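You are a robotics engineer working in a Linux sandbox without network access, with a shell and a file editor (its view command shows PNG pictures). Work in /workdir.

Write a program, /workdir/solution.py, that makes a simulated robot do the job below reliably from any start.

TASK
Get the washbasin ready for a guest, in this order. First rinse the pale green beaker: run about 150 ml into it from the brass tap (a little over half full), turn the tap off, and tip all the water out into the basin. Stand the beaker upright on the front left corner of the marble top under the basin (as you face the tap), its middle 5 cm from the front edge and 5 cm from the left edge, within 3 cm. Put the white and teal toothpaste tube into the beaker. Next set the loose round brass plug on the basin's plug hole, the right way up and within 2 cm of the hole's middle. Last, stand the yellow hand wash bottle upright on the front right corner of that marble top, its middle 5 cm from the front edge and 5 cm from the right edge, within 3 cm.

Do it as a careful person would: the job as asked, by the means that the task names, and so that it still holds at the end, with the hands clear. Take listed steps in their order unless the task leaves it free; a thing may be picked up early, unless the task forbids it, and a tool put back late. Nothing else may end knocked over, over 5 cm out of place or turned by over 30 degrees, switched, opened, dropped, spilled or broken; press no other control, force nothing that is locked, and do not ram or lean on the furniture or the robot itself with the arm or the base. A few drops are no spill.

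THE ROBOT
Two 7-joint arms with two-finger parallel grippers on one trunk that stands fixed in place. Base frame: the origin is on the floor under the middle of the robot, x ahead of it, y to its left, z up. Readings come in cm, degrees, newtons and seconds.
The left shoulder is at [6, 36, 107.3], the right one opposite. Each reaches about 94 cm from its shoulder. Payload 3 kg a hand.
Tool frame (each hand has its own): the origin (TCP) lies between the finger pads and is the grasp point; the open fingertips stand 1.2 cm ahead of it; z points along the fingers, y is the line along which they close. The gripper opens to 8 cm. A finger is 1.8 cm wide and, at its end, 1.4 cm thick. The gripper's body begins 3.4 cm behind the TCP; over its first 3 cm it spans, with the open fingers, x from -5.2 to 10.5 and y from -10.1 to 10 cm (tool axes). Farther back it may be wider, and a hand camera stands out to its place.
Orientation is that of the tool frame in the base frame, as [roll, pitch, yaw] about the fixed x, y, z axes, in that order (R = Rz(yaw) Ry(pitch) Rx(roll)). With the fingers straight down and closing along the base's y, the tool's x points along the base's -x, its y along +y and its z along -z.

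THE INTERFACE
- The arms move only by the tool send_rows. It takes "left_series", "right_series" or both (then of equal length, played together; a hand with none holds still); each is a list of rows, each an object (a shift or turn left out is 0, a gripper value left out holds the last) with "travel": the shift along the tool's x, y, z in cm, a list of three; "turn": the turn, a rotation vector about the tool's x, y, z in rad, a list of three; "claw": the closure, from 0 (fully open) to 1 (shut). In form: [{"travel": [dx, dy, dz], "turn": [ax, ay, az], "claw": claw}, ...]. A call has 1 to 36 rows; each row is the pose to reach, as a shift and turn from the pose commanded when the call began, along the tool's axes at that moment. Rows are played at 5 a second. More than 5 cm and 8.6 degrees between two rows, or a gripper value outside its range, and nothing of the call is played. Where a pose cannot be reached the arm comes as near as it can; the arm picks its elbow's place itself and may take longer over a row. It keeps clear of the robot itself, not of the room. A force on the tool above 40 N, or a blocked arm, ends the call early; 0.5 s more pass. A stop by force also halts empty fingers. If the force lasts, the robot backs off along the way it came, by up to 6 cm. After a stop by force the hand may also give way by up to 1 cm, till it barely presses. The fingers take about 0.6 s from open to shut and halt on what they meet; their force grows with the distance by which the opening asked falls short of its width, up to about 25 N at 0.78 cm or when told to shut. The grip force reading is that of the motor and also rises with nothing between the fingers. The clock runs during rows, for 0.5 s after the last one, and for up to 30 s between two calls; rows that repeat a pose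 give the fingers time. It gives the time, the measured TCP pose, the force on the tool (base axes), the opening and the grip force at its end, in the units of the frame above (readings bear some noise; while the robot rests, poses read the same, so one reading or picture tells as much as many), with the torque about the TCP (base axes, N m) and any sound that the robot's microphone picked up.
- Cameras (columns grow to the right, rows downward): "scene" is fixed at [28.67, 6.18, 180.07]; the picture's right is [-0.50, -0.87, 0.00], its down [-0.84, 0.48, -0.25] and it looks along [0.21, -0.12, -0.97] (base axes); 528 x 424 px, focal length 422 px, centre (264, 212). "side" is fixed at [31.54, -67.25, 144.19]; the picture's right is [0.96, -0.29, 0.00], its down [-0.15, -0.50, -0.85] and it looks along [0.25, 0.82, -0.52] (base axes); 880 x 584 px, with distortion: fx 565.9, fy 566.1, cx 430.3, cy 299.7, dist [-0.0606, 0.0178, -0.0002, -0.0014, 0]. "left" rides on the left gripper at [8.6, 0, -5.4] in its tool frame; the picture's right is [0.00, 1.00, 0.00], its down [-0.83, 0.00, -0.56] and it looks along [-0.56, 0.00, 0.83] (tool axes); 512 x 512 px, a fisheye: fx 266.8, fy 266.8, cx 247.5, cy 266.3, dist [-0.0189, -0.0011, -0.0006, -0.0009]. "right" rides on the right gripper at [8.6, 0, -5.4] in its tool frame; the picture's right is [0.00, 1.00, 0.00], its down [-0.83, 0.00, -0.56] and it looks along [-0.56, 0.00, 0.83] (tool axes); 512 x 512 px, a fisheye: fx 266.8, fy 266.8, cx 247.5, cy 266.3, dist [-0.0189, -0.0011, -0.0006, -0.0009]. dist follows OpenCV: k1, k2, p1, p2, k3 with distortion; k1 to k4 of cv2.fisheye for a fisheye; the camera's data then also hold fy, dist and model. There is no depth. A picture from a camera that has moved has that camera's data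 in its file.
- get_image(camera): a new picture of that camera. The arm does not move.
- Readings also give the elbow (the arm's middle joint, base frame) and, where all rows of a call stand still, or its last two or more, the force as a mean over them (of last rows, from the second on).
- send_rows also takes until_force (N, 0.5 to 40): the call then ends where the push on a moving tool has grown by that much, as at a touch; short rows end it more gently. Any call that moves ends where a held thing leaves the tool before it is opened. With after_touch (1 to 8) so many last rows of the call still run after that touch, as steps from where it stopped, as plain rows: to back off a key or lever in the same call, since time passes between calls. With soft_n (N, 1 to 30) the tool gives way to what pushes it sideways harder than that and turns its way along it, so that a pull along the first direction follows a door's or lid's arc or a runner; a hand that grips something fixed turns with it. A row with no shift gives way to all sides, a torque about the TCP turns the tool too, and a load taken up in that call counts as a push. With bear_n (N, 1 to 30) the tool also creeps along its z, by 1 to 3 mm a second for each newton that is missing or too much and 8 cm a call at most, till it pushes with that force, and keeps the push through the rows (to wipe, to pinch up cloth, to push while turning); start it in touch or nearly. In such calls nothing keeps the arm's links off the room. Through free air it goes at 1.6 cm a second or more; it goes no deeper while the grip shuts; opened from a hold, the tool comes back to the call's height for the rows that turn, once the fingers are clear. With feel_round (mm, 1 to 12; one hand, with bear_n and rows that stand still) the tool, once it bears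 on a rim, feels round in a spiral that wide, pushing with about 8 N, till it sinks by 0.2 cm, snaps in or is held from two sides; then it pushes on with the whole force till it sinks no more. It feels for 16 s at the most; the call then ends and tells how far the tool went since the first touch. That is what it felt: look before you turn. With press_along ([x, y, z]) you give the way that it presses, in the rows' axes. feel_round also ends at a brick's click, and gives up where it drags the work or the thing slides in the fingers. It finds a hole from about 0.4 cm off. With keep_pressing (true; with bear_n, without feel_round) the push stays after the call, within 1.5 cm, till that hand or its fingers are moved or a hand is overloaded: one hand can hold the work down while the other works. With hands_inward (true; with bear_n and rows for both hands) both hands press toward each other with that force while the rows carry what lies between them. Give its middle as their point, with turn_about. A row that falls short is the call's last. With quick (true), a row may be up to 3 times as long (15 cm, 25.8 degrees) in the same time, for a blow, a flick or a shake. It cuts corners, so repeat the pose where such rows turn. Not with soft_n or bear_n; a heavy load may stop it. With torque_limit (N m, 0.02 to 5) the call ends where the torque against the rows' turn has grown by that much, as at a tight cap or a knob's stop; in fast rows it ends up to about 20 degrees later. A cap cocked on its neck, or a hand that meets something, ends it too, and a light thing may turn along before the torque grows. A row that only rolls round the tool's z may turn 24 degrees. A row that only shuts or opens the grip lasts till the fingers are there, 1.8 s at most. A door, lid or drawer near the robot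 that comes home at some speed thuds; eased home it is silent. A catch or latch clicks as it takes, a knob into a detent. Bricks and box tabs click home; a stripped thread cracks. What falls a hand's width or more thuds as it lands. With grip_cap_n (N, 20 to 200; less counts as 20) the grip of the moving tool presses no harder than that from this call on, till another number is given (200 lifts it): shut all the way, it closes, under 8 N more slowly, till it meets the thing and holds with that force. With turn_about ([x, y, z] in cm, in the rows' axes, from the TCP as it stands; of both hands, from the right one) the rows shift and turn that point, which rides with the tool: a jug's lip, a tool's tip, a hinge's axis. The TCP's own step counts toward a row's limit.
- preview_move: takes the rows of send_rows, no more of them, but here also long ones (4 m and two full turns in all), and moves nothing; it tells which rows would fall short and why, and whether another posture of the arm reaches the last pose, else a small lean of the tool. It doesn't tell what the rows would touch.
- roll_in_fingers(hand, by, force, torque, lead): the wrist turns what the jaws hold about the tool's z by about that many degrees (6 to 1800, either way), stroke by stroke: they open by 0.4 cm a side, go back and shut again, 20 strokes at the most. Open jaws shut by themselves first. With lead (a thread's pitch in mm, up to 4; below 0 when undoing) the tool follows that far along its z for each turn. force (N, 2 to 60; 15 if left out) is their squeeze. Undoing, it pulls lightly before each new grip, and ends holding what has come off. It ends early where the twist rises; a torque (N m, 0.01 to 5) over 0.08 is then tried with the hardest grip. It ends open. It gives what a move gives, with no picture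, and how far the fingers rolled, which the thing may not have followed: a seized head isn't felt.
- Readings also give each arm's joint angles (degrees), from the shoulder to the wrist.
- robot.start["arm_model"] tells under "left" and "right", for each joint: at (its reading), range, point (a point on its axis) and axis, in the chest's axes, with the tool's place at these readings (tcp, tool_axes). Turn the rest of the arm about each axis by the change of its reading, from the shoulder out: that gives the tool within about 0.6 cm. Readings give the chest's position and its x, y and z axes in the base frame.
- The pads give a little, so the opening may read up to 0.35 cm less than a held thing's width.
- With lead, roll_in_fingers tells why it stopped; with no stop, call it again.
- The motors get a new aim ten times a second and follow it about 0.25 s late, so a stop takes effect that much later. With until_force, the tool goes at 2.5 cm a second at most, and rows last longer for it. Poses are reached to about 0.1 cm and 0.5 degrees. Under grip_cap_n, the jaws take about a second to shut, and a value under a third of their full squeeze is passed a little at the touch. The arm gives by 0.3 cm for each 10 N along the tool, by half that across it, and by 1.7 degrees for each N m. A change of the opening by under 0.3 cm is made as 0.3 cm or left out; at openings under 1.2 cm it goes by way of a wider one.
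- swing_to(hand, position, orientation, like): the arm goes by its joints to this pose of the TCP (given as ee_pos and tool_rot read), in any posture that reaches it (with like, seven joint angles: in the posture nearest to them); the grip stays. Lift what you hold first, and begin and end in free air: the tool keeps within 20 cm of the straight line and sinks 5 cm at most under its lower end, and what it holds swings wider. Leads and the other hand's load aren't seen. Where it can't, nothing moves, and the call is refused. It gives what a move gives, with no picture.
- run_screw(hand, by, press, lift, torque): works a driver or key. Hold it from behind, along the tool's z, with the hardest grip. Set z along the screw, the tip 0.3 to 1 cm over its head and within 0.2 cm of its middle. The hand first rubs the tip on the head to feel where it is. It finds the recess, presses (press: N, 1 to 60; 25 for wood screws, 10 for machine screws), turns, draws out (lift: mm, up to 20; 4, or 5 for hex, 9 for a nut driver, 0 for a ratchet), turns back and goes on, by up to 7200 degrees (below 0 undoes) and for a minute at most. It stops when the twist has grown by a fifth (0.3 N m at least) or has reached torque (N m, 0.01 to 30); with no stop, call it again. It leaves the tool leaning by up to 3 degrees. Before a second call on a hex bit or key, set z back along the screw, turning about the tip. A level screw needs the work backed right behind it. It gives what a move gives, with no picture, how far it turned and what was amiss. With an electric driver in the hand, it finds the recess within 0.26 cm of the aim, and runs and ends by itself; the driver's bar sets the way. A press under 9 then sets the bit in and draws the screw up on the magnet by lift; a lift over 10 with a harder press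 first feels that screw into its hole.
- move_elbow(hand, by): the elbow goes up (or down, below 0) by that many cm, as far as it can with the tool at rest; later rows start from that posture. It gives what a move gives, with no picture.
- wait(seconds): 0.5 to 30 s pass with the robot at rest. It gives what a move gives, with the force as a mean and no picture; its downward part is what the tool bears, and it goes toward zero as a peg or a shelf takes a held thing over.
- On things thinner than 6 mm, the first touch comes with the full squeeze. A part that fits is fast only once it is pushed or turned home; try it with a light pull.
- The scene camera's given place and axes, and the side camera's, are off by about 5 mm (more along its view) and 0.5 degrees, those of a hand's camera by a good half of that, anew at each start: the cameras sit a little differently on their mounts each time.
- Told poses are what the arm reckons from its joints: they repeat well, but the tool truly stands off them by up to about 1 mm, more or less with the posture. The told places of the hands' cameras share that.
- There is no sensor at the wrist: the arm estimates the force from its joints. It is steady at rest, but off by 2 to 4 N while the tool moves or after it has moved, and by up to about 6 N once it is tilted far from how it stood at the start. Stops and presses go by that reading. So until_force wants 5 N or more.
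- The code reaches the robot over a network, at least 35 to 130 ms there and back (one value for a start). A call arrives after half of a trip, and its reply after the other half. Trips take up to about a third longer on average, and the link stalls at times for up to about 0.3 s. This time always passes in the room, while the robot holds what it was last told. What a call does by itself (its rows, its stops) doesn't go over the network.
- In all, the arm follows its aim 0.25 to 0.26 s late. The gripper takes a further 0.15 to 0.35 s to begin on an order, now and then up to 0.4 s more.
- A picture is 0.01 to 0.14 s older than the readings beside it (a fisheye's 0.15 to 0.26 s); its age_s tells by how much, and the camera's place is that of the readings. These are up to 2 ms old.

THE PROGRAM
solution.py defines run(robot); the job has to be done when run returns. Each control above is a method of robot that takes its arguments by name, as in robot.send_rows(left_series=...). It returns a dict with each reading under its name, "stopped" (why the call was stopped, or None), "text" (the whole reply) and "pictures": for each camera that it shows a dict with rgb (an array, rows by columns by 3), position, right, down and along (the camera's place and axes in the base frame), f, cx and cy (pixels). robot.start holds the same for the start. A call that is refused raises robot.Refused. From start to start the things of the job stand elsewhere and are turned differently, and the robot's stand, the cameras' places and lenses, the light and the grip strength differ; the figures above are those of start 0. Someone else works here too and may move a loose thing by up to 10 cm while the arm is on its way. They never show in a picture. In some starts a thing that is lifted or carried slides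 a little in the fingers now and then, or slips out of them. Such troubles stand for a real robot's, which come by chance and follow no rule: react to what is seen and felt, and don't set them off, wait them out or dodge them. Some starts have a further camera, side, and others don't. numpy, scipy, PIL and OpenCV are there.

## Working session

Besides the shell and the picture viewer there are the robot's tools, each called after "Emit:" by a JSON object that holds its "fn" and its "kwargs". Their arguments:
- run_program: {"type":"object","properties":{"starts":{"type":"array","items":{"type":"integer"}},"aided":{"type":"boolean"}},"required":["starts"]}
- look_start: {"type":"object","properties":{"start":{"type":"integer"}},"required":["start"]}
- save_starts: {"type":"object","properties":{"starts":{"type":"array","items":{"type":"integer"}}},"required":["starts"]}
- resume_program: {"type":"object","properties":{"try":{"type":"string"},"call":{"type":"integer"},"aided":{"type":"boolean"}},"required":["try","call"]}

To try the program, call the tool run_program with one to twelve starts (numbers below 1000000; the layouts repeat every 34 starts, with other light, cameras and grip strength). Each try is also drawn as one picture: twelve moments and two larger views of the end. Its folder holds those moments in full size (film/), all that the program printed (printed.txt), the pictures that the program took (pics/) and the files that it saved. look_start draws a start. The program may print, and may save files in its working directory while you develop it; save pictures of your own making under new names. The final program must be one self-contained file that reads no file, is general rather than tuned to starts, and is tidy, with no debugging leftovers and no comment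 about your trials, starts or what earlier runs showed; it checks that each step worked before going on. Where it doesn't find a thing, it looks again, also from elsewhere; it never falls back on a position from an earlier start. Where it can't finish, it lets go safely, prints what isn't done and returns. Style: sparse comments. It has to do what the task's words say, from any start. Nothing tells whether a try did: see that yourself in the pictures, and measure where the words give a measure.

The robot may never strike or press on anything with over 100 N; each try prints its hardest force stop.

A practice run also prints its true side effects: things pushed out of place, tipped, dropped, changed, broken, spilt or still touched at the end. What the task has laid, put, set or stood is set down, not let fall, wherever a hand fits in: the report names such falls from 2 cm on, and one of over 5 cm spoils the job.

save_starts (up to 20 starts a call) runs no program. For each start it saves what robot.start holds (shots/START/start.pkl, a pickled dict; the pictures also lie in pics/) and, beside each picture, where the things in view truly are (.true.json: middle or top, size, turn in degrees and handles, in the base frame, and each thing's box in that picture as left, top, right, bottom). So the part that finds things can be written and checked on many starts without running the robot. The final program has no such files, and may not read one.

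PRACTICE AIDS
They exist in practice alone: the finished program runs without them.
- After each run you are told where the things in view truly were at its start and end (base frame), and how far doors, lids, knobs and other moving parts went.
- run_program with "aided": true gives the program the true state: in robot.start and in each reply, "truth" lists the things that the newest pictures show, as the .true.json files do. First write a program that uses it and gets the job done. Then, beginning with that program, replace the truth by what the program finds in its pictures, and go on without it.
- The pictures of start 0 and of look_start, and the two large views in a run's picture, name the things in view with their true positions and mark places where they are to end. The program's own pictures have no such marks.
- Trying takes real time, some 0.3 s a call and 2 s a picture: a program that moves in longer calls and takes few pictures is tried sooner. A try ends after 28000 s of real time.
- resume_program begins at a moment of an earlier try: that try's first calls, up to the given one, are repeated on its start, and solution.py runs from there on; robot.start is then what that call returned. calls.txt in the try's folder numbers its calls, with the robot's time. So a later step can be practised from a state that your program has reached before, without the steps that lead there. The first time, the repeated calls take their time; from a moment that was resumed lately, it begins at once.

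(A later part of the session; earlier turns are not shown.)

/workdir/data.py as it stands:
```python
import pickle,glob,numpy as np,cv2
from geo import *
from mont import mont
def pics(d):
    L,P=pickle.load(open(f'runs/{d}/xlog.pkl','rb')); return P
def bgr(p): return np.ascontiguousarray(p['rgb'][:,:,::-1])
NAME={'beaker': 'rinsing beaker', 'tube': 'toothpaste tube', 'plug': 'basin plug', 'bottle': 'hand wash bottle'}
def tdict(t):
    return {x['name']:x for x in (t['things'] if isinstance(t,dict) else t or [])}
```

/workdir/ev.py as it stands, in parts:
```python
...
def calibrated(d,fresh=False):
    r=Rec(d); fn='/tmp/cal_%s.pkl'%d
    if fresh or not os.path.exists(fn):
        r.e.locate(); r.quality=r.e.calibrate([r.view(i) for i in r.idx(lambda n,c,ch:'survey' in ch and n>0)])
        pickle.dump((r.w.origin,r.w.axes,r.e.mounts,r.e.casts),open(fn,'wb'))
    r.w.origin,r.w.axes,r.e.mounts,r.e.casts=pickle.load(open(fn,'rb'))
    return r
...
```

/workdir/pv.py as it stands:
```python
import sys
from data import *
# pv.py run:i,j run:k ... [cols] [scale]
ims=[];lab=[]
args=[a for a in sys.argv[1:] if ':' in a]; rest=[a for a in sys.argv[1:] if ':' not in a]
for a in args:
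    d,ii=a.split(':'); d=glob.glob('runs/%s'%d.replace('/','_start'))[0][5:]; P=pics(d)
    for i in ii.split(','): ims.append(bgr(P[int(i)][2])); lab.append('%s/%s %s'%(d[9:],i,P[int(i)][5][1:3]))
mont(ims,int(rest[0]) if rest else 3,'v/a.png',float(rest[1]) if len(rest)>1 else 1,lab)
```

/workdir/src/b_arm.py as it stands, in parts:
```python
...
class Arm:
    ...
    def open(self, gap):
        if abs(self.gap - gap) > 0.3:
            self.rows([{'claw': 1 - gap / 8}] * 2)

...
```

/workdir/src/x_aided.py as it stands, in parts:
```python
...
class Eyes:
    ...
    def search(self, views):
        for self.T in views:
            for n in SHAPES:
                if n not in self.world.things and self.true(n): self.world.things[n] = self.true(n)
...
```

```bash
cd /workdir && cat src/x_debug.py ev.py t29.py; ls runs | tail -30; ls
```

```text
import pickle as _pickle, time as _time, traceback as _tb
np.set_printoptions(precision=2, suppress=True, linewidth=200)
_LOG, _PICS = [], []
_call0 = World.call
def _call(self, control, **k):
    q0 = {h: self.readings[h + '_joint angles'] for h in ('left', 'right')}
    import sys
    f = sys._getframe(1); chain = []
    while f and len(chain) < 9:
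        if f.f_code.co_name not in ('rows', 'follow', 'move', 'swing', 'hop', '<genexpr>', 'attempt', 'advance', '_conf', '_in', '_lev', '_call', 'run', '<module>', '<listcomp>') and 'solution' in f.f_code.co_filename: chain.append(f.f_code.co_name)
        f = f.f_back
    try: r = _call0(self, control, **k)
    except Refusal as e:
        print('  REFUSED', np.round(k.get('like', 0)), str(e)[:400].replace('\n', ' ')); raise
    _LOG.append((control, k, q0, {a: b for a, b in r.items() if a not in ('pictures', 'truth')}))
    if control == 'get_image':
        _PICS.append((len(_LOG), k['camera'], r['pictures'][k['camera']], r.get('truth'), dict((a, b) for a, b in self.readings.items() if a not in ('pictures', 'truth', 'text', 'arm_model')), chain))
    elif control != 'wait':
        h = k.get('hand') or ('left' if 'left_series' in k else 'right')
        e = '' if control != 'swing_to' else 'dq %.1f' % np.abs(np.array(k['like']) - r[h + '_joint angles']).max()
        extra = [l for l in r['text'].split('\n') if l.split(':')[0] not in r]
        print(f"#{len(_LOG)} {r['time_s']:.1f} {'<'.join(chain[:3])} {h[0]}", self.from_base(np.array(r[h + '_ee_pos'])).round(1), 'q', np.round(r[h + '_joint angles']).astype(int), 'F', r[h + '_contact_force'], 'gap', r[h + '_finger_gap'], r[h + '_gripper_force'], e, (r['stopped'] or '')[:90], extra or '', r.get('sound', ''))
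    return r
World.call = _call
_plan0 = Arm.plan
def _plan(self, stages, anywhere=False):
    t = _time.time()
    try: p = _plan0(self, stages, anywhere)
    except Trouble: print('  plan failed', self.name, round(_time.time() - t, 1)); raise
    print('  plan', self.name, 'cost %.2f' % p.cost, 't %.1f' % (_time.time() - t), [(round(bearing(np.cross(x.poses[-1][1][:, 1], Z))), round(np.degrees(np.arccos(np.clip(-x.poses[-1][1][2, 2],-1,1)))), round(float(x.cost), 1)) for x in p.paths])
    return p
Arm.plan = _plan
_NAME = {'beaker': 'rinsing beaker', 'tube': 'toothpaste tube', 'plug': 'basin plug', 'bottle': 'hand wash bottle'}
def _err(world, thing):
    t = _PICS[-1][3] if _PICS else None
    t = {x['name']: x for x in (t['things'] if isinstance(t, dict) else t or [])}.get(_NAME[thing.name])
    s = '%s lean %.0f' % (thing.p.round(1), thing.lean)
    if not t: return s, 0
    d = thing.at({'bottle': 8.4}.get(thing.name, thing.height / 2)) - world.from_base(np.array(t['centre']))
    return s + ' err %s true tilt %s' % (d.round(1), t['tilt']), np.linalg.norm(d)
def _m(m): return 'ev%.2f s%.2f' % (m.evidence, m.seen)
if hasattr(Eyes, 'fit'):
    _fit0, _any0, _conf0, _in0, _cal0, _lev0 = Eyes.fit, Eyes.anywhere, Eyes.confirm, Eyes.in_hand, Eyes.calibrate, Eyes.lever
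    def _fit(self, views, guess, *a, **k):
        m = _fit0(self, views, guess, *a, **k); _FITS.append(m); return m
    _FITS = []
    def _any(self, views, name):
        m = _any0(self, views, name); print('   any', name, len(views), _m(m), _err(self.world, m.thing)[0]); return m
    def _conf(self, arm, name, *a):
        try: t = _conf0(self, arm, name, *a)
        finally: print('   confirm', name, _m(_FITS[-2]), _err(self.world, _FITS[-2].thing)[0], '| top', _m(_FITS[-1]), _FITS[-1].thing.p.round(1), 'pic', len(_PICS) - 1)
        s, e = _err(self.world, t)
        if e > (1.3 if name == 'tube' and t.p[2] > 77 else 0.7): print('OFF', name, s)
        return t
    def _in(self, arm):
        h = arm.hold; _in0(self, arm); s, e = _err(self.world, arm.hold.carried_to(*arm.pose))
        print('HELD_OFF' if e > 1 else 'SLID' if offset(h, arm.hold) > 1.1 else '   held', h.name, s, '%.1f' % offset(h, arm.hold), _m(_FITS[-2]), _m(_FITS[-1]), 'pic', len(_PICS) - 1)
    def _cal(self, views):
        print('   calibrated', _cal0(self, views), self.world.origin, bearing(self.world.axes[:, 0]))
    def _lev(self, arm):
        s = _lev0(self, arm); print('   lever', s); return s
    Eyes.fit, Eyes.anywhere, Eyes.confirm, Eyes.in_hand, Eyes.calibrate, Eyes.lever = _fit, _any, _conf, _in, _cal, _lev
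_fill0 = Job.fill
def _fill(self):
    try: _fill0(self)
    finally: print('   filled', self.water)
Job.fill = _fill
_run0 = run
def run(robot):
    import io, contextlib
    s = robot.start
    if 'mock' in type(robot).__dict__: return _run0(robot)
    for c, p in s['pictures'].items(): _PICS.append((0, c, p, s.get('truth'), dict((a, b) for a, b in s.items() if a not in ('pictures', 'truth', 'text')), []))
    buf = io.StringIO()
    with contextlib.redirect_stdout(buf):
        try: _run0(robot)
        except Exception as e:
            print('EXC', repr(e)[:150]); print(_tb.format_exc().replace('\n', '\n    '))
            r = robot.get_image(camera='scene'); _PICS.append((len(_LOG), 'scene', r['pictures']['scene'], r.get('truth'), {}, ['end']))
    open('log.txt', 'w').write(buf.getvalue())
    print(' | '.join(l.replace('Trouble: ','').replace('the ','').replace(' arm stopped','').replace('stopped in ','').replace(' (right hand)','').replace(' (left hand)','')[:48] for l in buf.getvalue().split('\n') if l[:1].isalpha() and not l.startswith(('pour', 'Traceback')))[-420:])
    _pickle.dump((_LOG, _PICS), open('xlog.pkl', 'wb'))
# offline replay of recorded pictures through the perception
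import sys,os,importlib.util,time,pickle,glob
os.environ['OMP_NUM_THREADS']='1'; os.environ['OPENBLAS_NUM_THREADS']='1'
import numpy as np,cv2
cv2.setNumThreads(1)
from data import *
np.set_printoptions(precision=2,suppress=True,linewidth=200)
src=''.join(open('src/'+f).read() for f in ('a_model.py','b_arm.py','c_world.py',os.environ.get('EYES','c_eyes.py'),'d_task.py','e_job.py'))
fn='/tmp/ev_solution_%d.py'%os.getpid(); open(fn,'w').write(src)
spec=importlib.util.spec_from_file_location('S',fn); S=importlib.util.module_from_spec(spec); sys.modules['S']=S; spec.loader.exec_module(S)
class Rob:
    class Refused(Exception): pass
class Rec:
    "a recorded run"
    def __init__(s,d):
        s.name=d; s.P=pics(d); s.n=int(d.split('start')[1])
        rob=Rob(); rob.start=dict(s.P[0][4]); rob.start['pictures']={c:p for n,c,p,t,r,ch in s.P if n==0}
        s.job=S.Job(rob); s.w=s.job.world; s.e=s.job.eyes
        st,T,o,y=load(s.n%34); s.o=o; s.yaw=np.degrees(y); s.Rv=S.rot(S.Z,y); s.T0=T
    def true_frame(s): s.w.origin=s.o.copy(); s.w.axes=s.Rv.copy()
    def view(s,i):
        n,c,p,t,r,ch=s.P[i]; s.w.readings.update(r); v=S.View(s.e,c,p); v.truth=tdict(t); v.chain=ch; v.no=n; v.readings=r; return v
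    def idx(s,f): return [i for i,x in enumerate(s.P) if f(x[0],x[1],x[5])]
    def true_thing(s,T,name):
        t=T.get(NAME[name])
        if not t: return None
        c=s.w.from_base(np.array(t['centre'])); c[2]-={'beaker':4.4,'tube':8.25,'plug':1.5,'bottle':8.4}[name]
        return S.Thing(name,c,s.w.axes.T@S.rotd(S.Z,t['yaw']))
    def frame_error(s): return np.r_[(s.w.origin-s.o)[:2],S.wrap(S.bearing(s.w.axes[:,0])-s.yaw)]
def overlay(v,edges,scale=2,col=(0,0,255),im=None):
    if im is None:
        im=bgr(v.lens).copy(); im[v.free==0]//=2; im=cv2.resize(im,None,fx=scale,fy=scale,interpolation=cv2.INTER_CUBIC)
    for u in v.project(np.asarray(edges).reshape(-1,2,3).mean(1)):
        if np.abs(u).max()<3000: cv2.circle(im,tuple(int(x) for x in ((u+.5)*scale-.5)*16),14,col,-1,cv2.LINE_AA,4)
    return im
RUNS=[os.path.basename(d) for d in sorted(glob.glob(os.environ.get('RUNS','runs/01[56]_*')),key=lambda d:int(d.split('start')[1]))]
def calibrated(d,fresh=False):
    r=Rec(d); fn='/tmp/cal_%s.pkl'%d
    if fresh or not os.path.exists(fn):
        r.e.locate(); r.quality=r.e.calibrate([r.view(i) for i in r.idx(lambda n,c,ch:'survey' in ch and n>0)])
        pickle.dump((r.w.origin,r.w.axes,r.e.mounts,r.e.casts),open(fn,'wb'))
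    r.w.origin,r.w.axes,r.e.mounts,r.e.casts=pickle.load(open(fn,'rb'))
    return r
def outline(v,t):
    b=S.BODIES[t.name]; return t.p+b.edges[b.outline(b.facing(((v.eye-t.p)@t.R)[None]))[1]]@t.R.T
def crop(v,things,size=400,cols=((0,255,0),(0,0,255),(255,0,0)),label='',pad=12):
    "zoom on the first thing; green = first, red = second"
    uv=v.project(outline(v,things[0]).reshape(-1,3)); c=(uv.min(0)+uv.max(0))/2; half=(uv.max(0)-uv.min(0)).max()/2+pad; k=size/2/half
    M=np.array([[k,0,size/2-k*c[0]],[0,k,size/2-k*c[1]]]); im=cv2.warpAffine(bgr(v.lens),M,(size,size),flags=cv2.INTER_CUBIC)
    for t,col in zip(things,cols):
        for u in v.project(outline(v,t).mean(1)): 
            u=M[:,:2]@u+M[:,2]
            if np.abs(u).max()<3000: cv2.circle(im,tuple(int(x) for x in u*16),24,col,-1,cv2.LINE_AA,4)
    cv2.putText(im,label,(4,size-6),0,.5,(0,255,255),1); return im
from t15 import *
from scipy.spatial.transform import Rotation as Rot
out=[]
for d in RUNS:
    P=pics(d); first={}; lines=[]
    for i,(n,c,p,t,r,ch) in enumerate(P):
        if 'in_hand' not in ch: continue
        T=tdict(t); tp=np.array(r[c+'_ee_pos']); R=Rot.from_euler('xyz',r[c+'_tool_rot'],degrees=True).as_matrix(); gap=r[c+'_finger_gap']
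        cand=[k for k in NAME if NAME[k] in T and S.HELD_GAP[k][0]<gap<S.HELD_GAP[k][1]]
        if not cand: continue
        k=min(cand,key=lambda k:np.linalg.norm(np.array(T[NAME[k]]['centre'])-tp)-HALF[k]); x=T[NAME[k]]
        loc=(np.array(x['centre'])-tp)@R
        if 'pick' in ch: first[k]=(loc,gap,R,x['tilt']); continue
        if k in first:
            dl=(loc-first[k][0])@first[k][2].T
            if np.linalg.norm(dl)>0.45: lines.append('%s#%d dz%.1f dxy%.1f tilt%d gap%.2f>%.2f'%(k,i,dl[2],np.hypot(*dl[:2]),x['tilt'],first[k][1],gap))
    if lines: print(d.replace('start',''),'; '.join(lines))
015_start142
015_start143
015_start144
015_start145
015_start146
015_start147
016_start148
016_start149
016_start150
016_start151
016_start152
016_start153
016_start154
016_start155
016_start156
016_start157
016_start158
016_start159
017_start160
017_start161
017_start162
017_start163
017_start164
017_start165
017_start166
017_start167
017_start168
017_start169
017_start184
017_start186
__pycache__
bak
build.sh
data.py
dbg.py
ev.py
fitik.py
geo.py
gfit.py
kin.py
mock.py
mont.py
pics
pv.py
runs
shots
solution.py
src
start0
surv.py
sw.py
t1.py
t10.py
t11.py
t12.py
t13.py
t14.py
t15.py
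t16.py
t17.py
t18.py
t19.py
t2.py
t20.py
t21.py
t22.py
t23.py
t24.py
t25.py
t26.py
t27.py
t28.py
t29.py
t3.py
t4.py
t5.py
t6.py
t7.py
t8.py
t9.py
tab.py
v
xlib.py
```

```bash
cd /workdir && cat t15.py; cat mock.py; cat src/x_aided.py; RUNS='runs/01[3-7]_*' python t29.py
```

```text
from ev import *
def err(t,u):
    return np.r_[(t.p-u.p)[:2],(S.bearing(t.R[:,0])-S.bearing(u.R[:,0])+90)%180-90 if t.name=='tube' else 0]
ORDER=['beaker','tube','plug','bottle']
def target(r,v):
    # the thing nearest to the tool
    T={n:r.true_thing(v.truth,n) for n in NAME}; T={n:t for n,t in T.items() if t}
    p=r.w.from_base(v.tool[0]); R=r.w.axes.T@v.tool[1]
    return min(T,key=lambda n:S.segment_distance(T[n].at(T[n].height*.85),p,p+11*R[:,2])),T

def fmt(m): return 'ev%.2f s%.2f q%.2f'%(m.evidence,m.seen,m.evidence/(m.seen+1e-9))
def middle(r,v,n):
    t=v.truth.get(NAME[n]); return (r.w.from_base(np.array(t['centre'])),t['tilt']) if t else (np.full(3,np.nan),np.nan)
HALF={'beaker':4.4,'tube':8.25,'plug':1.5,'bottle':8.4}
# kinematic mock of the robot to check planning offline
import sys,os,importlib.util,io,contextlib,time
os.environ['OMP_NUM_THREADS']='1'; os.environ['OPENBLAS_NUM_THREADS']='1'
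from geo import load
import numpy as np
from scipy.spatial.transform import Rotation as Rot
os.system('./build.sh aided /tmp/mock_solution_%d.py'%os.getpid())
spec=importlib.util.spec_from_file_location('S','/tmp/mock_solution_%d.py'%os.getpid()); S=importlib.util.module_from_spec(spec); sys.modules['S']=S; spec.loader.exec_module(S)
CUR=[]
def _sl(t): CUR[-1].t+=t
S.time=type('T',(),dict(sleep=staticmethod(_sl)))
class Mock:
    mock=True
    class Refused(Exception): pass
    def __init__(s,n,edit=None):
        CUR.append(s); st,T,o,y=load(n); s.T=T; s.o=o; s.Rv=S.rot(S.Z,y)
        for k,v in (edit or {}).items():
            t=T[S.TRUE_NAME[k]]; t['centre']=list(o+s.Rv@np.array([v[0],v[1],t['centre'][2]]))
            if len(v)>2: t['yaw']=v[2]+np.degrees(y)
        st['truth']=list(T.values()); s.start=st; s.t=0; s.w=0
        s.K={h:S.Kinematics(st['arm_model'][h],np.array(st['chest position'])) for h in('left','right')}
        s.q={h:np.radians(st[h+'_joint angles']) for h in s.K}; s.gap={h:8. for h in s.K}; s.held={}
        s.th={n:S.Thing(n,np.array(T[f]['centre'][:2]+[76.6]),S.rotd(S.Z,T[f]['yaw'])) for n,f in S.TRUE_NAME.items() if n!='lever'}
    def reply(s):
        s.t+=1; r=dict(stopped=None,text='',time_s=s.t)
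        for h,k in s.K.items():
            p,R=k.pose(s.q[h]); r.update({h+'_ee_pos':p.tolist(),h+'_tool_rot':Rot.from_matrix(R).as_euler('xyz',degrees=True).tolist(),h+'_joint angles':np.degrees(s.q[h]).tolist(),h+'_finger_gap':s.gap[h],h+'_gripper_force':0,h+'_contact_force':[0,0,0],h+'_mean force':[0,0,-s.w]})
            if h in s.held: s.th[s.held[h].name]=s.held[h].carried_to(p,R)
        return r
    def wait(s,seconds):
        p=(s.K['left'].pose(s.q['left'])[0]-s.o)@s.Rv
        if s.gap['left']==1.15 and p[0]<15: s.w+=0.13; s.t+=0.0
        return s.reply()
    def swing_to(s,hand,position,orientation,like): s.q[hand]=np.radians(like); return s.reply()
    def get_image(s,camera):
        r=s.reply(); r['pictures']={camera:None}
        r['truth']=[dict(name=S.TRUE_NAME[n],centre=t.at(t.height/2).tolist(),foot_top_z=[t.p[2]],yaw=S.bearing(t.R[:,0]),tilt=round(t.lean)) for n,t in s.th.items()]; return r
    def send_rows(s,**k):
        h='left' if 'left_series' in k else 'right'; rows=k[h+'_series']; K=s.K[h]; p,R=K.pose(s.q[h])
        assert len(rows)<=36
        tv=np.array([[0,0,0]]+[r.get('travel',[0,0,0]) for r in rows],float); tn=np.array([[0,0,0]]+[r.get('turn',[0,0,0]) for r in rows],float)
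        assert np.linalg.norm(np.diff(tv,axis=0),axis=1).max()<5 and np.degrees(np.linalg.norm(np.diff(tn,axis=0),axis=1)).max()<8.6
        Q,ok=K.trace(s.q[h][None],(p+tv@R.T)[None],(R@Rot.from_rotvec(tn).as_matrix())[None]); s.q[h]=Q[0,-1]
        if K.slack(Q).min()<0: print('LIMIT')
        c=rows[-1].get('claw')
        if c is not None:
            s.gap[h]=8*(1-c); s.held.pop(h,None)
            if c==1:
                s.gap[h]=1.15
                for n,t in s.th.items():
                    if t.distance(p)<1 and (n!='beaker' or p[2]<t.p[2]+9): s.held[h]=t.seen_from(p,R); s.gap[h]=np.mean(S.HELD_GAP[n])
        return s.reply()
def trial(n,edit=None,verbose=False):
    buf=io.StringIO(); t=time.time(); err=''
    with contextlib.redirect_stdout(sys.stdout if verbose else buf):
        try: S.run(Mock(n,edit))
        except S.Trouble as e: err='TROUBLE '+str(e)
    L=buf.getvalue().split('\n')
    pl=[l.split() for l in L if l.startswith('  plan')]
    print(n,edit or '','%.0fs'%(time.time()-t),'calls',sum(l.startswith('#') for l in L),' '.join(p[1][0]+(p[3] if p[1]!='failed' else '') for p in pl),err,[l for l in L if 'LIMIT' in l or 'Trouble' in l or 'not done' in l.lower()] or '',flush=True)
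if __name__=='__main__':
    v='-v' in sys.argv
    for a in sys.argv[1:]:
        if a!='-v': trial(int(a),verbose=v)


TRUE_NAME = {'beaker': 'rinsing beaker', 'tube': 'toothpaste tube', 'plug': 'basin plug', 'bottle': 'hand wash bottle', 'lever': 'tap lever'}
class Eyes:
    def __init__(self, world, left, right): self.world, self.arms, self.T = world, (left, right), {}
    def take(self, truth):
        self.T = {t['name']: t for t in (truth['things'] if isinstance(truth, dict) else truth)}
    def true(self, n):
        t = self.T.get(TRUE_NAME[n])
        if not t or (t.get('tilt') or 0) > 30 or t['centre'][2] < 70: return None
        c = self.world.from_base(np.array(t['centre'])); c[2] = t['foot_top_z'][0]
        if n == 'tube' and c[1] > 10: c = self.world.things['beaker'].at(0.5)
        return Thing(n, c, self.world.axes.T @ rotd(Z, t['yaw']))
    def locate(self):
        self.take(self.world.robot.start['truth'])
        self.world.origin = flat(np.array(self.T['basin']['centre'])); self.world.axes = rotd(Z, self.T['basin']['yaw'])
    def snap(self, camera):
        self.take(self.world.call('get_image', camera=camera)['truth']); return self.T
    def overview(self):
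        return [self.snap(c) for c in ('scene', 'side') if c in self.world.robot.start['pictures']]
    def held(self): return [arm.hold.name for arm in self.arms if arm.hold]
    def calibrate(self, views): pass
    def search(self, views):
        for self.T in views:
            for n in SHAPES:
                if n not in self.world.things and self.true(n): self.world.things[n] = self.true(n)
    def confirm(self, arm, name, within):
        self.snap(arm.name)
        t = self.T.get(TRUE_NAME[name], {})
        print('   true', name, self.world.from_base(np.array(t['centre'])).round(2) if t else None, t.get('tilt'))
        if t:
            seen = self.true(name)
            if not seen:
                self.world.forget(name); raise Trouble(f'the {name} is not where it was')
            self.world.things[name] = seen
        return self.world.things[name]
    def lever(self, arm):
        self.snap(arm.name); return np.zeros(3)
    def in_hand(self, arm):
        self.snap(arm.name); h = arm.hold
        t = self.T.get(TRUE_NAME[h.name], {})
        if t:
            now = h.carried_to(*arm.pose); mid = now.at({'bottle': 8.4}.get(h.name, h.height / 2))
            d = (self.world.from_base(np.array(t['centre'])) - mid)
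            print('SLID' if np.linalg.norm(d) > 0.5 or abs(t['tilt'] - now.lean) > 3 else '   held', h.name, d.round(1), t['tilt'], round(now.lean))
013_7 tube#22 dz-0.5 dxy0.1 tilt1 gap1.23>1.14; plug#35 dz-0.7 dxy0.1 tilt0 gap1.65>1.62; plug#36 dz-0.7 dxy0.1 tilt12 gap1.65>1.62
013_24 beaker#18 dz0.6 dxy0.1 tilt5 gap6.75>6.68; beaker#20 dz1.1 dxy0.3 tilt3 gap6.75>6.65; beaker#21 dz1.1 dxy0.3 tilt3 gap6.75>6.65; tube#27 dz-1.0 dxy0.0 tilt1 gap1.23>1.01
013_25 tube#26 dz-1.5 dxy0.6 tilt3 gap1.20>0.86; tube#27 dz-1.9 dxy0.6 tilt3 gap1.20>0.76
013_28 beaker#15 dz0.7 dxy0.2 tilt1 gap6.93>6.84; beaker#16 dz0.8 dxy0.1 tilt1 gap6.93>6.84
015_140 beaker#15 dz0.3 dxy0.4 tilt2 gap6.96>6.88; beaker#16 dz0.2 dxy0.4 tilt1 gap6.96>6.88
015_141 tube#22 dz-0.6 dxy0.0 tilt0 gap1.14>1.02
015_144 tube#27 dz-0.6 dxy0.0 tilt0 gap1.20>1.06
016_150 beaker#20 dz0.4 dxy0.1 tilt2 gap7.03>7.00; tube#27 dz-0.7 dxy0.0 tilt1 gap1.20>1.05
016_155 tube#28 dz-0.8 dxy0.0 tilt0 gap1.22>1.04
016_156 tube#21 dz-0.6 dxy0.1 tilt0 gap1.14>1.00; tube#22 dz-1.1 dxy0.1 tilt1 gap1.14>0.91
017_161 beaker#15 dz1.1 dxy0.6 tilt5 gap6.99>6.83; beaker#16 dz1.2 dxy0.5 tilt3 gap6.99>6.80; tube#21 dz-2.9 dxy0.5 tilt1 gap1.22>0.56; tube#22 dz-2.8 dxy3.3 tilt28 gap1.22>0.48
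017_165 tube#39 dz-0.8 dxy0.1 tilt1 gap1.20>1.02
017_167 beaker#12 dz-1.3 dxy0.2 tilt3 gap6.86>6.95; beaker#13 dz-1.4 dxy0.2 tilt3 gap6.86>6.95; beaker#15 dz-0.6 dxy0.3 tilt2 gap6.86>6.80; beaker#16 dz-0.7 dxy0.3 tilt0 gap6.86>6.80; tube#22 dz-0.8 dxy0.0 tilt1 gap1.20>1.04
017_169 beaker#13 dz0.5 dxy0.1 tilt0 gap6.99>6.87; beaker#15 dz0.6 dxy0.0 tilt0 gap6.99>6.87; beaker#16 dz0.6 dxy0.1 tilt3 gap6.99>6.87
017_184 tube#22 dz-0.7 dxy0.1 tilt0 gap1.22>1.07
```

```bash
cd /workdir && grep -n "tube" runs/017_start161/log.txt | head -20 | cut -c1-220; echo; grep -n "" runs/017_start161/log.txt | sed -n '/put_tube/,+40p' | head -60 | cut -c1-220
```

```text
24:   any tube 5 ev1.16 s3.15 [-16.5 -19.4  76.6] lean 0 err [ 0. -0.  0.] true tilt 0
116:   confirm tube ev0.37 s0.73 [-16.4 -19.3  76.6] lean 0 err [0.1 0.1 0. ] true tilt 0 | top ev0.37 s0.73 [-16.4 -19.3  76.6] pic 18
118:#114 259.0 pick<move_over_rim<put_tube r [-16.4 -19.4  94.2] q [-46  27  71 126 -34  50   1] F [-0.3, 0.5, 0.9] gap 4.49 0.1    
119:   confirm tube ev0.17 s0.54 [-16.4 -19.4  76.6] lean 0 err [0.1 0.1 0. ] true tilt 0 | top ev0.17 s0.54 [-16.3 -19.4  76.6] pic 19
121:#116 263.4 pick<move_over_rim<put_tube r [-16.3 -19.3  90.3] q [-41  31  65 126 -40  47   5] F [-0.4, -1.9, 1.0] gap 4.49 0.0    
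123:   held tube [-16.4 -19.4  76.6] lean 0 err [ 0.1 -0.1 -0.1] true tilt 0 0.0 ev0.16 s0.50 ev0.20 s0.54 pic 20
125:#119 269.2 carry<move_over_rim<put_tube r [-16.3 -19.3  91.8] q [-43  29  67 126 -37  48   4] F [-1.2, -1.0, 0.7] gap 0.87 32.8    
126:#120 271.2 carry<move_over_rim<put_tube r [-14.4 -16.3  91.9] q [-37  30  66 124 -37  49   8] F [-1.3, -2.6, 3.5] gap 0.85 32.5    
127:#121 276.2 carry<move_over_rim<put_tube r [-14.5 -16.3 107.3] q [-59  21  92 117 -23  65  -2] F [-0.7, -1.5, -0.9] gap 0.56 32.6    
128:HELD_OFF tube [-14.6 -16.3  93.6] lean 0 err [-0.4  0.   2.8] true tilt 1 0.0 ev0.10 s0.46 ev0.13 s0.49 pic 21
130:#123 282.4 set_down<move_over_rim<put_tube r [ -8.9   0.6 107.4] q [-27  19  78 111 -21  66  14] F [-0.3, -1.6, -1.9] gap 0.48 33.3    
131:#124 287.2 set_down<move_over_rim<put_tube r [-16.3  18.1 107.5] q [-36  13 104 121 -14  63  29] F [0.2, -2.7, -0.3] gap 0.48 33.1    
132:#125 289.4 set_down<move_over_rim<put_tube r [-16.3  18.2 101.8] q [-20  10  86 126 -13  54  28] F [-0.5, -0.6, -0.6] gap 0.48 33.2    
133:HELD_OFF tube [-16.4  18.1  88.1] lean 0 err [3.4 0.1 2.7] true tilt 28 0.0 ev-0.05 s0.46 ev-0.02 s0.49 pic 22
134:#127 294.8 set_down<move_over_rim<put_tube r [-16.3  18.2  92.4] q [  1  22  64 129 -28  45  39] F [-1.9, -1.4, 1.3] gap 0.46 33.2    
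135:#128 297.1 set_down<move_over_rim<put_tube r [-16.3  18.1  91. ] q [  3  23  61 129 -30  43  40] F [-1.4, -0.5, -1.1] gap 0.46 32.8  stopped in row 9 (right hand): the force on the tool changed by as much as was aske
136:#129 298.3 set_down<move_over_rim<put_tube r [-16.3  18.1  90.9] q [  3  23  61 129 -30  43  40] F [-1.5, -0.4, -0.9] gap 0.46 33.2  stopped in row 3 (right hand): the force on the tool changed by as much as was aske
138:#131 302.2 set_down<move_over_rim<put_tube r [-16.3  18.1  96.4] q [ -6  16  71 128 -20  48  33] F [-0.8, -1.9, -1.8] gap 4.47 0.0    
139:#132 304.9 set_down<move_over_rim<put_tube r [-16.3  18.2 101.9] q [ -6   2  70 126  -2  53  66] F [0.5, -0.3, -0.7] gap 4.47 0.1    
140:   confirm tube ev0.07 s0.35 [-16.   17.3  77.2] lean 12 err [13.6 16.7 84.2] true tilt 97 | top ev0.03 s0.21 [15.8 12.1 76.6] pic 23

118:#114 259.0 pick<move_over_rim<put_tube r [-16.4 -19.4  94.2] q [-46  27  71 126 -34  50   1] F [-0.3, 0.5, 0.9] gap 4.49 0.1    
119:   confirm tube ev0.17 s0.54 [-16.4 -19.4  76.6] lean 0 err [0.1 0.1 0. ] true tilt 0 | top ev0.17 s0.54 [-16.3 -19.4  76.6] pic 19
120:  plan right cost 0.35 t 1.2 [(0, 0, 0.0), (0, 0, 0.0), (0, 0, 0.0), (-45, 0, 0.0)]
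121:#116 263.4 pick<move_over_rim<put_tube r [-16.3 -19.3  90.3] q [-41  31  65 126 -40  47   5] F [-0.4, -1.9, 1.0] gap 4.49 0.0    
122:#117 265.8 shut<pick<move_over_rim r [-16.3 -19.3  90.3] q [-40  31  65 126 -40  47   5] F [0.1, -3.3, 1.0] gap 1.22 32.7    
123:   held tube [-16.4 -19.4  76.6] lean 0 err [ 0.1 -0.1 -0.1] true tilt 0 0.0 ev0.16 s0.50 ev0.20 s0.54 pic 20
124:  plan right cost 0.39 t 1.1 [(0, 0, 0.0), (0, 0, 0.0), (-45, 0, 0.0)]
125:#119 269.2 carry<move_over_rim<put_tube r [-16.3 -19.3  91.8] q [-43  29  67 126 -37  48   4] F [-1.2, -1.0, 0.7] gap 0.87 32.8    
126:#120 271.2 carry<move_over_rim<put_tube r [-14.4 -16.3  91.9] q [-37  30  66 124 -37  49   8] F [-1.3, -2.6, 3.5] gap 0.85 32.5    
127:#121 276.2 carry<move_over_rim<put_tube r [-14.5 -16.3 107.3] q [-59  21  92 117 -23  65  -2] F [-0.7, -1.5, -0.9] gap 0.56 32.6    
128:HELD_OFF tube [-14.6 -16.3  93.6] lean 0 err [-0.4  0.   2.8] true tilt 1 0.0 ev0.10 s0.46 ev0.13 s0.49 pic 21
129:  plan right cost 0.24 t 0.7 [(0, 0, 0.0), (-45, 0, 0.0)]
130:#123 282.4 set_down<move_over_rim<put_tube r [ -8.9   0.6 107.4] q [-27  19  78 111 -21  66  14] F [-0.3, -1.6, -1.9] gap 0.48 33.3    
131:#124 287.2 set_down<move_over_rim<put_tube r [-16.3  18.1 107.5] q [-36  13 104 121 -14  63  29] F [0.2, -2.7, -0.3] gap 0.48 33.1    
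132:#125 289.4 set_down<move_over_rim<put_tube r [-16.3  18.2 101.8] q [-20  10  86 126 -13  54  28] F [-0.5, -0.6, -0.6] gap 0.48 33.2    
133:HELD_OFF tube [-16.4  18.1  88.1] lean 0 err [3.4 0.1 2.7] true tilt 28 0.0 ev-0.05 s0.46 ev-0.02 s0.49 pic 22
134:#127 294.8 set_down<move_over_rim<put_tube r [-16.3  18.2  92.4] q [  1  22  64 129 -28  45  39] F [-1.9, -1.4, 1.3] gap 0.46 33.2    
135:#128 297.1 set_down<move_over_rim<put_tube r [-16.3  18.1  91. ] q [  3  23  61 129 -30  43  40] F [-1.4, -0.5, -1.1] gap 0.46 32.8  stopped in row 9 (right hand): the force on the tool changed by as much as was aske
136:#129 298.3 set_down<move_over_rim<put_tube r [-16.3  18.1  90.9] q [  3  23  61 129 -30  43  40] F [-1.5, -0.4, -0.9] gap 0.46 33.2  stopped in row 3 (right hand): the force on the tool changed by as much as was aske
137:#130 299.7 open<set_down<move_over_rim r [-16.3  18.1  90.9] q [  3  23  61 129 -30  43  40] F [-0.8, 0.2, 1.8] gap 4.47 0.0    
138:#131 302.2 set_down<move_over_rim<put_tube r [-16.3  18.1  96.4] q [ -6  16  71 128 -20  48  33] F [-0.8, -1.9, -1.8] gap 4.47 0.0    
139:#132 304.9 set_down<move_over_rim<put_tube r [-16.3  18.2 101.9] q [ -6   2  70 126  -2  53  66] F [0.5, -0.3, -0.7] gap 4.47 0.1    
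140:   confirm tube ev0.07 s0.35 [-16.   17.3  77.2] lean 12 err [13.6 16.7 84.2] true tilt 97 | top ev0.03 s0.21 [15.8 12.1 76.6] pic 23
141:OFF tube [-16.   17.3  77.2] lean 12 err [13.6 16.7 84.2] true tilt 97
142:  plan right cost 5.05 t 2.7 [(42, 34, 0.0), (42, 34, 0.0), (42, 22, 1.2), (42, 22, 0.0)]
143:#134 310.8 travel<pick<move_over_rim r [-12.9   9.3 101.2] q [ -4   4  56 125   7  51  33] F [-0.8, -1.0, 1.9] gap 4.47 0.0 dq 0.3   
144:#135 312.3 travel<pick<move_over_rim r [-11.1  -0.8  99.9] q [ -4   7  44 124  15  49   1] F [0.0, -0.4, -0.7] gap 4.47 0.1 dq 3.0   
145:#136 313.8 travel<pick<move_over_rim r [-11.3 -11.8  98.1] q [ -1  10  29 124  24  47 -32] F [-1.5, -0.6, 1.2] gap 4.47 0.2 dq 1.3   
146:#137 315.4 travel<pick<move_over_rim r [-14.  -23.1  96.1] q [  2  12  14 123  33  44 -65] F [-1.0, -0.7, -0.2] gap 4.47 0.0 dq 0.8   
147:#138 316.7 travel<pick<move_over_rim r [-12.  -23.5  92.2] q [  3  19  13 120  41  41 -89] F [-0.6, -0.7, 0.5] gap 4.47 0.0 dq 0.8   
148:#139 318.1 travel<pick<move_over_rim r [-10.7 -24.2  87.8] q [   6   26   11  118   50   37 -113] F [-1.4, -0.4, 0.0] gap 4.47 0.0 dq 0.1   
149:   confirm plug ev0.56 s1.00 [ -6.5 -20.4  76.6] lean 0 err [ 0.  -0.1  0. ] true tilt 0 | top ev0.56 s1.00 [ -6.5 -20.4  76.6] pic 24
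150:  plan right cost 4.26 t 1.3 [(42, 34, 0.0), (42, 34, 0.0), (42, 22, 1.2), (42, 22, 0.0)]
151:#141 323.2 pick<move_over_rim<set_plug r [ -8.1 -21.9  82.9] q [   7   33   13  114   52   32 -114] F [-0.1, -0.7, 0.6] gap 4.47 0.1    
152:   confirm plug ev0.56 s1.00 [ -6.4 -20.4  76.6] lean 0 err [ 0.1 -0.   0. ] true tilt 0 | top ev0.56 s1.00 [ -6.4 -20.4  76.6] pic 25
153:  plan right cost 4.34 t 1.2 [(42, 34, 0.0), (42, 34, 0.0), (42, 22, 1.2), (42, 22, 0.0)]
154:#143 327.8 pick<move_over_rim<set_plug r [ -6.4 -20.4  79.5] q [   9   39   14  111   53   28 -115] F [-0.1, -0.8, 2.1] gap 4.47 0.1    
155:#144 330.4 shut<pick<move_over_rim r [ -6.5 -20.4  79.6] q [   9   39   14  111   53   28 -115] F [0.5, -1.3, 1.5] gap 1.64 33.1    
156:   held plug [ -6.5 -20.5  76.6] lean 3 err [ 0. -0. -0.] true tilt 0 0.1 ev0.39 s0.92 ev0.44 s0.85 pic 26
157:  plan right cost 4.42 t 1.2 [(42, 36, 0.0), (42, 22, 1.4), (42, 22, 0.0)]
158:#146 333.8 carry<move_over_rim<set_plug r [ -6.4 -20.4  81.1] q [   9   37   14  112   52   29 -113] F [0.8, -0.1, 0.4] gap 1.64 32.7    
```

```bash
cd /workdir && cp -r src bak/src4 && grep -h "not in the fingers" runs/01[3-7]_*/log.txt | sort | uniq -c; grep -h "not where it was" runs/01[4-7]_*/log.txt | sort | uniq -c; cat > t30.py <<'E'
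import re,glob,numpy as np
rows={}
for f in glob.glob('runs/01[5-7]_*/log.txt'):
    for l in open(f):
        m=re.search(r'(held|SLID|HELD_OFF) (\w+) \[(.*?)\] lean (\d+) err \[(.*?)\] true tilt (\d+) ([\d.]+) ev(\S+) s(\S+) ev(\S+) s(\S+)',l)
        if m: rows.setdefault(m[2],[]).append([*map(float,m[5].split()),int(m[4]),int(m[6]),float(m[7]),float(m[8]),float(m[10])])
np.set_printoptions(precision=2,suppress=True,linewidth=200)
for k,a in rows.items():
    a=np.array(a); print(k,len(a),'changed',(a[:,5]>0).sum())
    for n,v in (('xy',np.hypot(a[:,0],a[:,1])),('z',np.abs(a[:,2])),('lean',a[:,3]),('true',a[:,4]),('dlean',np.abs(a[:,3]-a[:,4]))): print('  ',n,np.percentile(v,[50,90,97,100]))
E
python t30.py
```

```text
      6 the plug is not in the fingers
      2 the tube is not in the fingers
      5 Trouble: the beaker is not where it was
      2 Trouble: the plug is not where it was
      1 Trouble: the tube is not where it was
beaker 205 changed 33
   xy [0.1  0.22 0.31 0.41]
   z [0.  0.1 0.2 1.5]
   lean [0. 1. 3. 6.]
   true [0.  1.6 3.  5. ]
   dlean [0. 1. 3. 3.]
tube 110 changed 5
   xy [0.14 0.22 0.35 3.4 ]
   z [0.1 0.7 0.9 2.8]
   lean [0.   0.   1.73 4.  ]
   true [ 0.  1.  2. 28.]
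   dlean [ 0.  1.  4. 28.]
plug 112 changed 13
   xy [0.1  0.14 0.35 0.42]
   z [0.  0.1 0.1 0.3]
   lean [ 0. 14. 16. 16.]
   true [ 1. 12. 16. 16.]
   dlean [0. 3. 3. 7.]
bottle 72 changed 1
   xy [0.1  0.19 0.22 0.28]
   z [0.  0.  0.1 0.1]
   lean [0. 0. 0. 1.]
   true [0. 0. 0. 1.]
   dlean [0. 0. 0. 1.]
```

```bash
cd /workdir && python pv.py 017/161:20,21,22,23 4 0.8 && echo ok
```

```text
ok
```

View /workdir/v/a.png

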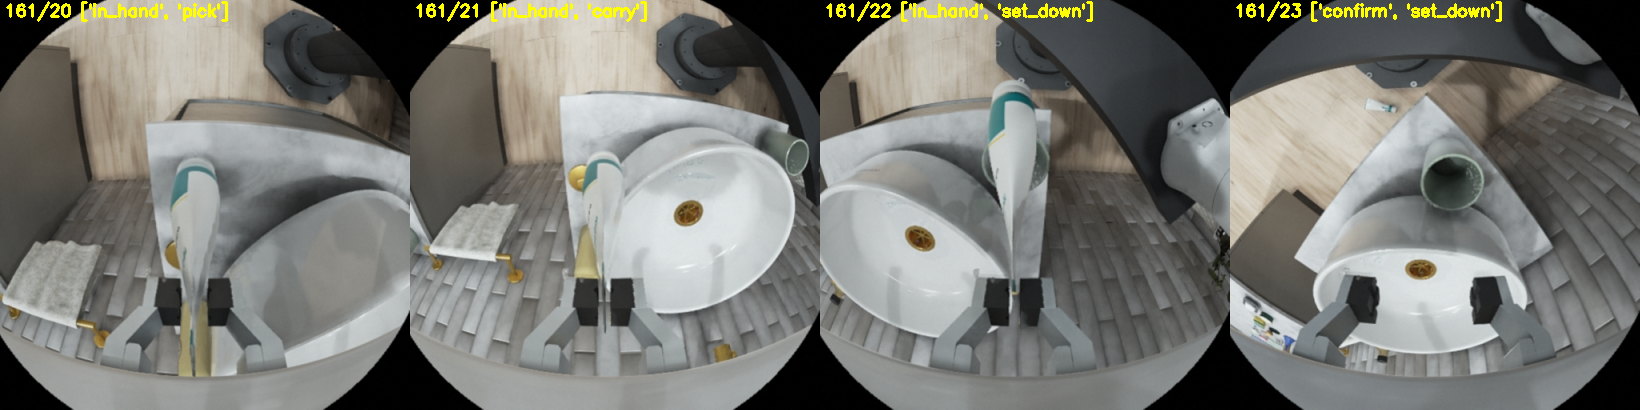

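```bash
cd /workdir && grep -n "   any\|Not done\|Trouble" runs/017_start160/log.txt | cut -c1-160 | tail -20; python - <<'E'
from t15 import *
r=calibrated('017_start160')
print([(i,x[1],x[5][:2]) for i,x in enumerate(r.P)][-12:])
E
```

```text
25:   any beaker 5 ev1.16 s3.03 [-7.  19.7 76.6] lean 0 err [-0.1  0.   0. ] true tilt 1
26:   any bottle 5 ev1.71 s3.68 [ 10.5 -20.6  76.6] lean 0 err [-0.1 -0.1  0. ] true tilt 0
27:   any plug 5 ev0.53 s1.55 [ -6.4 -20.4  76.6] lean 0 err [-0.  0.  0.] true tilt 0
28:   any tube 5 ev0.74 s2.40 [-17.1 -19.5  76.6] lean 0 err [-0.   0.1  0. ] true tilt 0
231:   any beaker 2 ev0.58 s1.86 [-16.4  17.8  76.6] lean 0 err [-0.  -0.1  0. ] true tilt 0
232:   any bottle 2 ev0.41 s1.52 [-16.2 -18.9  76.6] lean 0 err [-0.1 -0.2  0. ] true tilt 0
233:   any plug 2 ev0.33 s0.88 [21.7 -8.3 76.6] lean 0 err [21.7 -8.2 -2.1] true tilt 0
234:   any tube 2 ev0.33 s0.92 [-16.3  18.5  77.1] lean 2 err [-0.   0.3  0. ] true tilt 0
241:Trouble: no arm finds a free way
244:Trouble: no arm finds a free way
247:Trouble: no arm finds a free way
253:   any beaker 2 ev0.58 s1.86 [-16.4  17.8  76.6] lean 0 err [-0.  -0.1  0. ] true tilt 0
254:   any bottle 2 ev0.41 s1.52 [-16.2 -18.9  76.6] lean 0 err [-0.1 -0.2  0. ] true tilt 0
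255:   any plug 2 ev0.33 s0.88 [21.8 -8.2 76.6] lean 0 err [21.7 -8.1 -2.1] true tilt 0
256:   any tube 2 ev0.33 s0.92 [-16.5  18.5  77.1] lean 1 err [-0.   0.3  0. ] true tilt 0
263:Trouble: no arm finds a free way
266:Trouble: no arm finds a free way
269:Trouble: no arm finds a free way
270:Not done: set the plug on the plug hole
[(36, 'right', ['snap', 'confirm']), (37, 'right', ['snap', 'in_hand']), (38, 'right', ['snap', 'in_hand']), (39, 'right', ['snap', 'confirm']), (40, 'left', ['snap', 'look_at']), (41, 'scene', ['snap', 'overview']), (42, 'side', ['snap', 'overview']), (43, 'left', ['snap', 'look_at']), (44, 'scene', ['snap', 'overview']), (45, 'side', ['snap', 'overview']), (46, 'scene', ['snap', 'overview']), (47, 'side', ['snap', 'overview'])]
```

```bash
cd /workdir && grep -n "" runs/017_start165/log.txt | grep -B8 -A3 "no free way" | cut -c1-200 | head -60
```

```text
67:#56 134.3 travel<pick<rinse r [-21.9 -56.  107.4] q [-22 -23   8 142 -22  91  -6] F [-3.6, -2.0, 0.3] gap 8.0 0.1 dq 0.6   
68:#57 135.9 travel<pick<rinse r [-11.  -44.6 105.5] q [ -2 -11  18 139 -44  88 -12] F [-7.5, -1.7, 1.0] gap 8.0 0.1 dq 0.3   
69:#58 137.5 travel<pick<rinse r [ -7.  -22.2 102.3] q [ 13   2  33 136 -67  84 -19] F [-2.4, -2.1, 2.5] gap 8.0 0.1 dq 7.0   
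70:#59 139.1 travel<pick<rinse r [-19.9   3.5  97.4] q [ 42  14  35 134 -89  80 -25] F [-0.1, -0.1, 0.5] gap 8.0 0.0 dq 0.2   
71:#60 140.2 travel<pick<rinse r [-22.4   9.4  94. ] q [  50   22   30  130 -101   82  -26] F [2.3, -0.3, -0.5] gap 8.0 0.0 dq 0.5   
72:#61 141.3 travel<pick<rinse r [-25.4  13.7  90.6] q [  58   29   26  127 -112   84  -29] F [0.8, -0.9, 0.8] gap 8.0 0.2 dq 0.3   
73:   confirm beaker ev0.49 s0.98 [-14.9  16.1  76.6] lean 0 err [ 0.3 -0.1 -0. ] true tilt 0 | top ev0.49 s0.98 [-14.9  16.1  76.6] pic 14
74:  plan failed right 0.0
75:Trouble: the right arm finds no free way
76:#63 143.7 travel<park<rinse r [-22.3   9.4  94.1] q [  51   22   30  130 -101   81  -26] F [0.8, 0.3, 1.0] gap 8.0 0.0 dq 0.8   
77:#64 145.0 travel<park<rinse r [-19.9   3.4  97.4] q [ 42  14  34 133 -89  80 -25] F [0.9, -1.3, -0.7] gap 8.0 0.0 dq 0.6   
78:#65 146.6 travel<park<rinse r [ -7.  -22.3 102.3] q [ 26   1  20 136 -66  84 -19] F [-0.6, 0.1, 1.2] gap 8.0 0.0 dq 5.9   
--
118:#97 223.1 travel<pick<rinse r [-23.  -56.9 108.6] q [-23 -21   9 140 -25  97 -10] F [-4.7, 0.5, 1.1] gap 8.0 0.0 dq 0.9   
119:#98 224.7 travel<pick<rinse r [-11.3 -46.8 108.7] q [ -3  -8  19 136 -50  98 -20] F [-4.6, -0.8, 2.6] gap 8.0 0.0 dq 0.3   
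120:#99 226.9 travel<pick<rinse r [ -4.8 -24.2 107.8] q [ 12   5  34 132 -75 100 -30] F [-2.7, -3.0, 1.6] gap 8.0 0.0 dq 6.0   
121:#100 228.5 travel<pick<rinse r [-15.7   4.3 105.3] q [  40   18   38  128 -100  102  -39] F [1.5, -1.8, 1.6] gap 8.0 0.0 dq 0.2   
122:#101 230.3 travel<pick<rinse r [-19.7   9.9  98. ] q [  43   26   38  127 -108   96  -36] F [0.8, -1.6, 0.8] gap 8.0 0.0 dq 1.1   
123:#102 231.4 travel<pick<rinse r [-25.7  14.2  90.6] q [  47   34   38  126 -115   90  -31] F [2.1, -1.0, -1.0] gap 8.0 0.0 dq 2.5   
124:   confirm beaker ev0.50 s0.98 [-14.9  16.2  76.6] lean 0 err [ 0.3 -0.1  0. ] true tilt 0 | top ev0.50 s0.98 [-14.9  16.2  76.6] pic 20
125:  plan failed right 0.0
126:Trouble: the right arm finds no free way
127:#104 233.7 travel<park<rinse r [-19.7   9.9  98.1] q [  44   25   37  127 -107   95  -35] F [0.2, -0.8, 0.5] gap 8.0 0.0 dq 1.0   
128:#105 234.8 travel<park<rinse r [-15.7   4.3 105.3] q [  42   17   35  128 -100  101  -39] F [-1.4, -2.4, 1.5] gap 8.0 0.1 dq 2.2   
129:#106 236.2 travel<park<rinse r [ -4.9 -24.2 107.8] q [ 24   4  22 132 -75 100 -30] F [-2.9, -1.5, 2.2] gap 8.0 0.0 dq 6.0   
```

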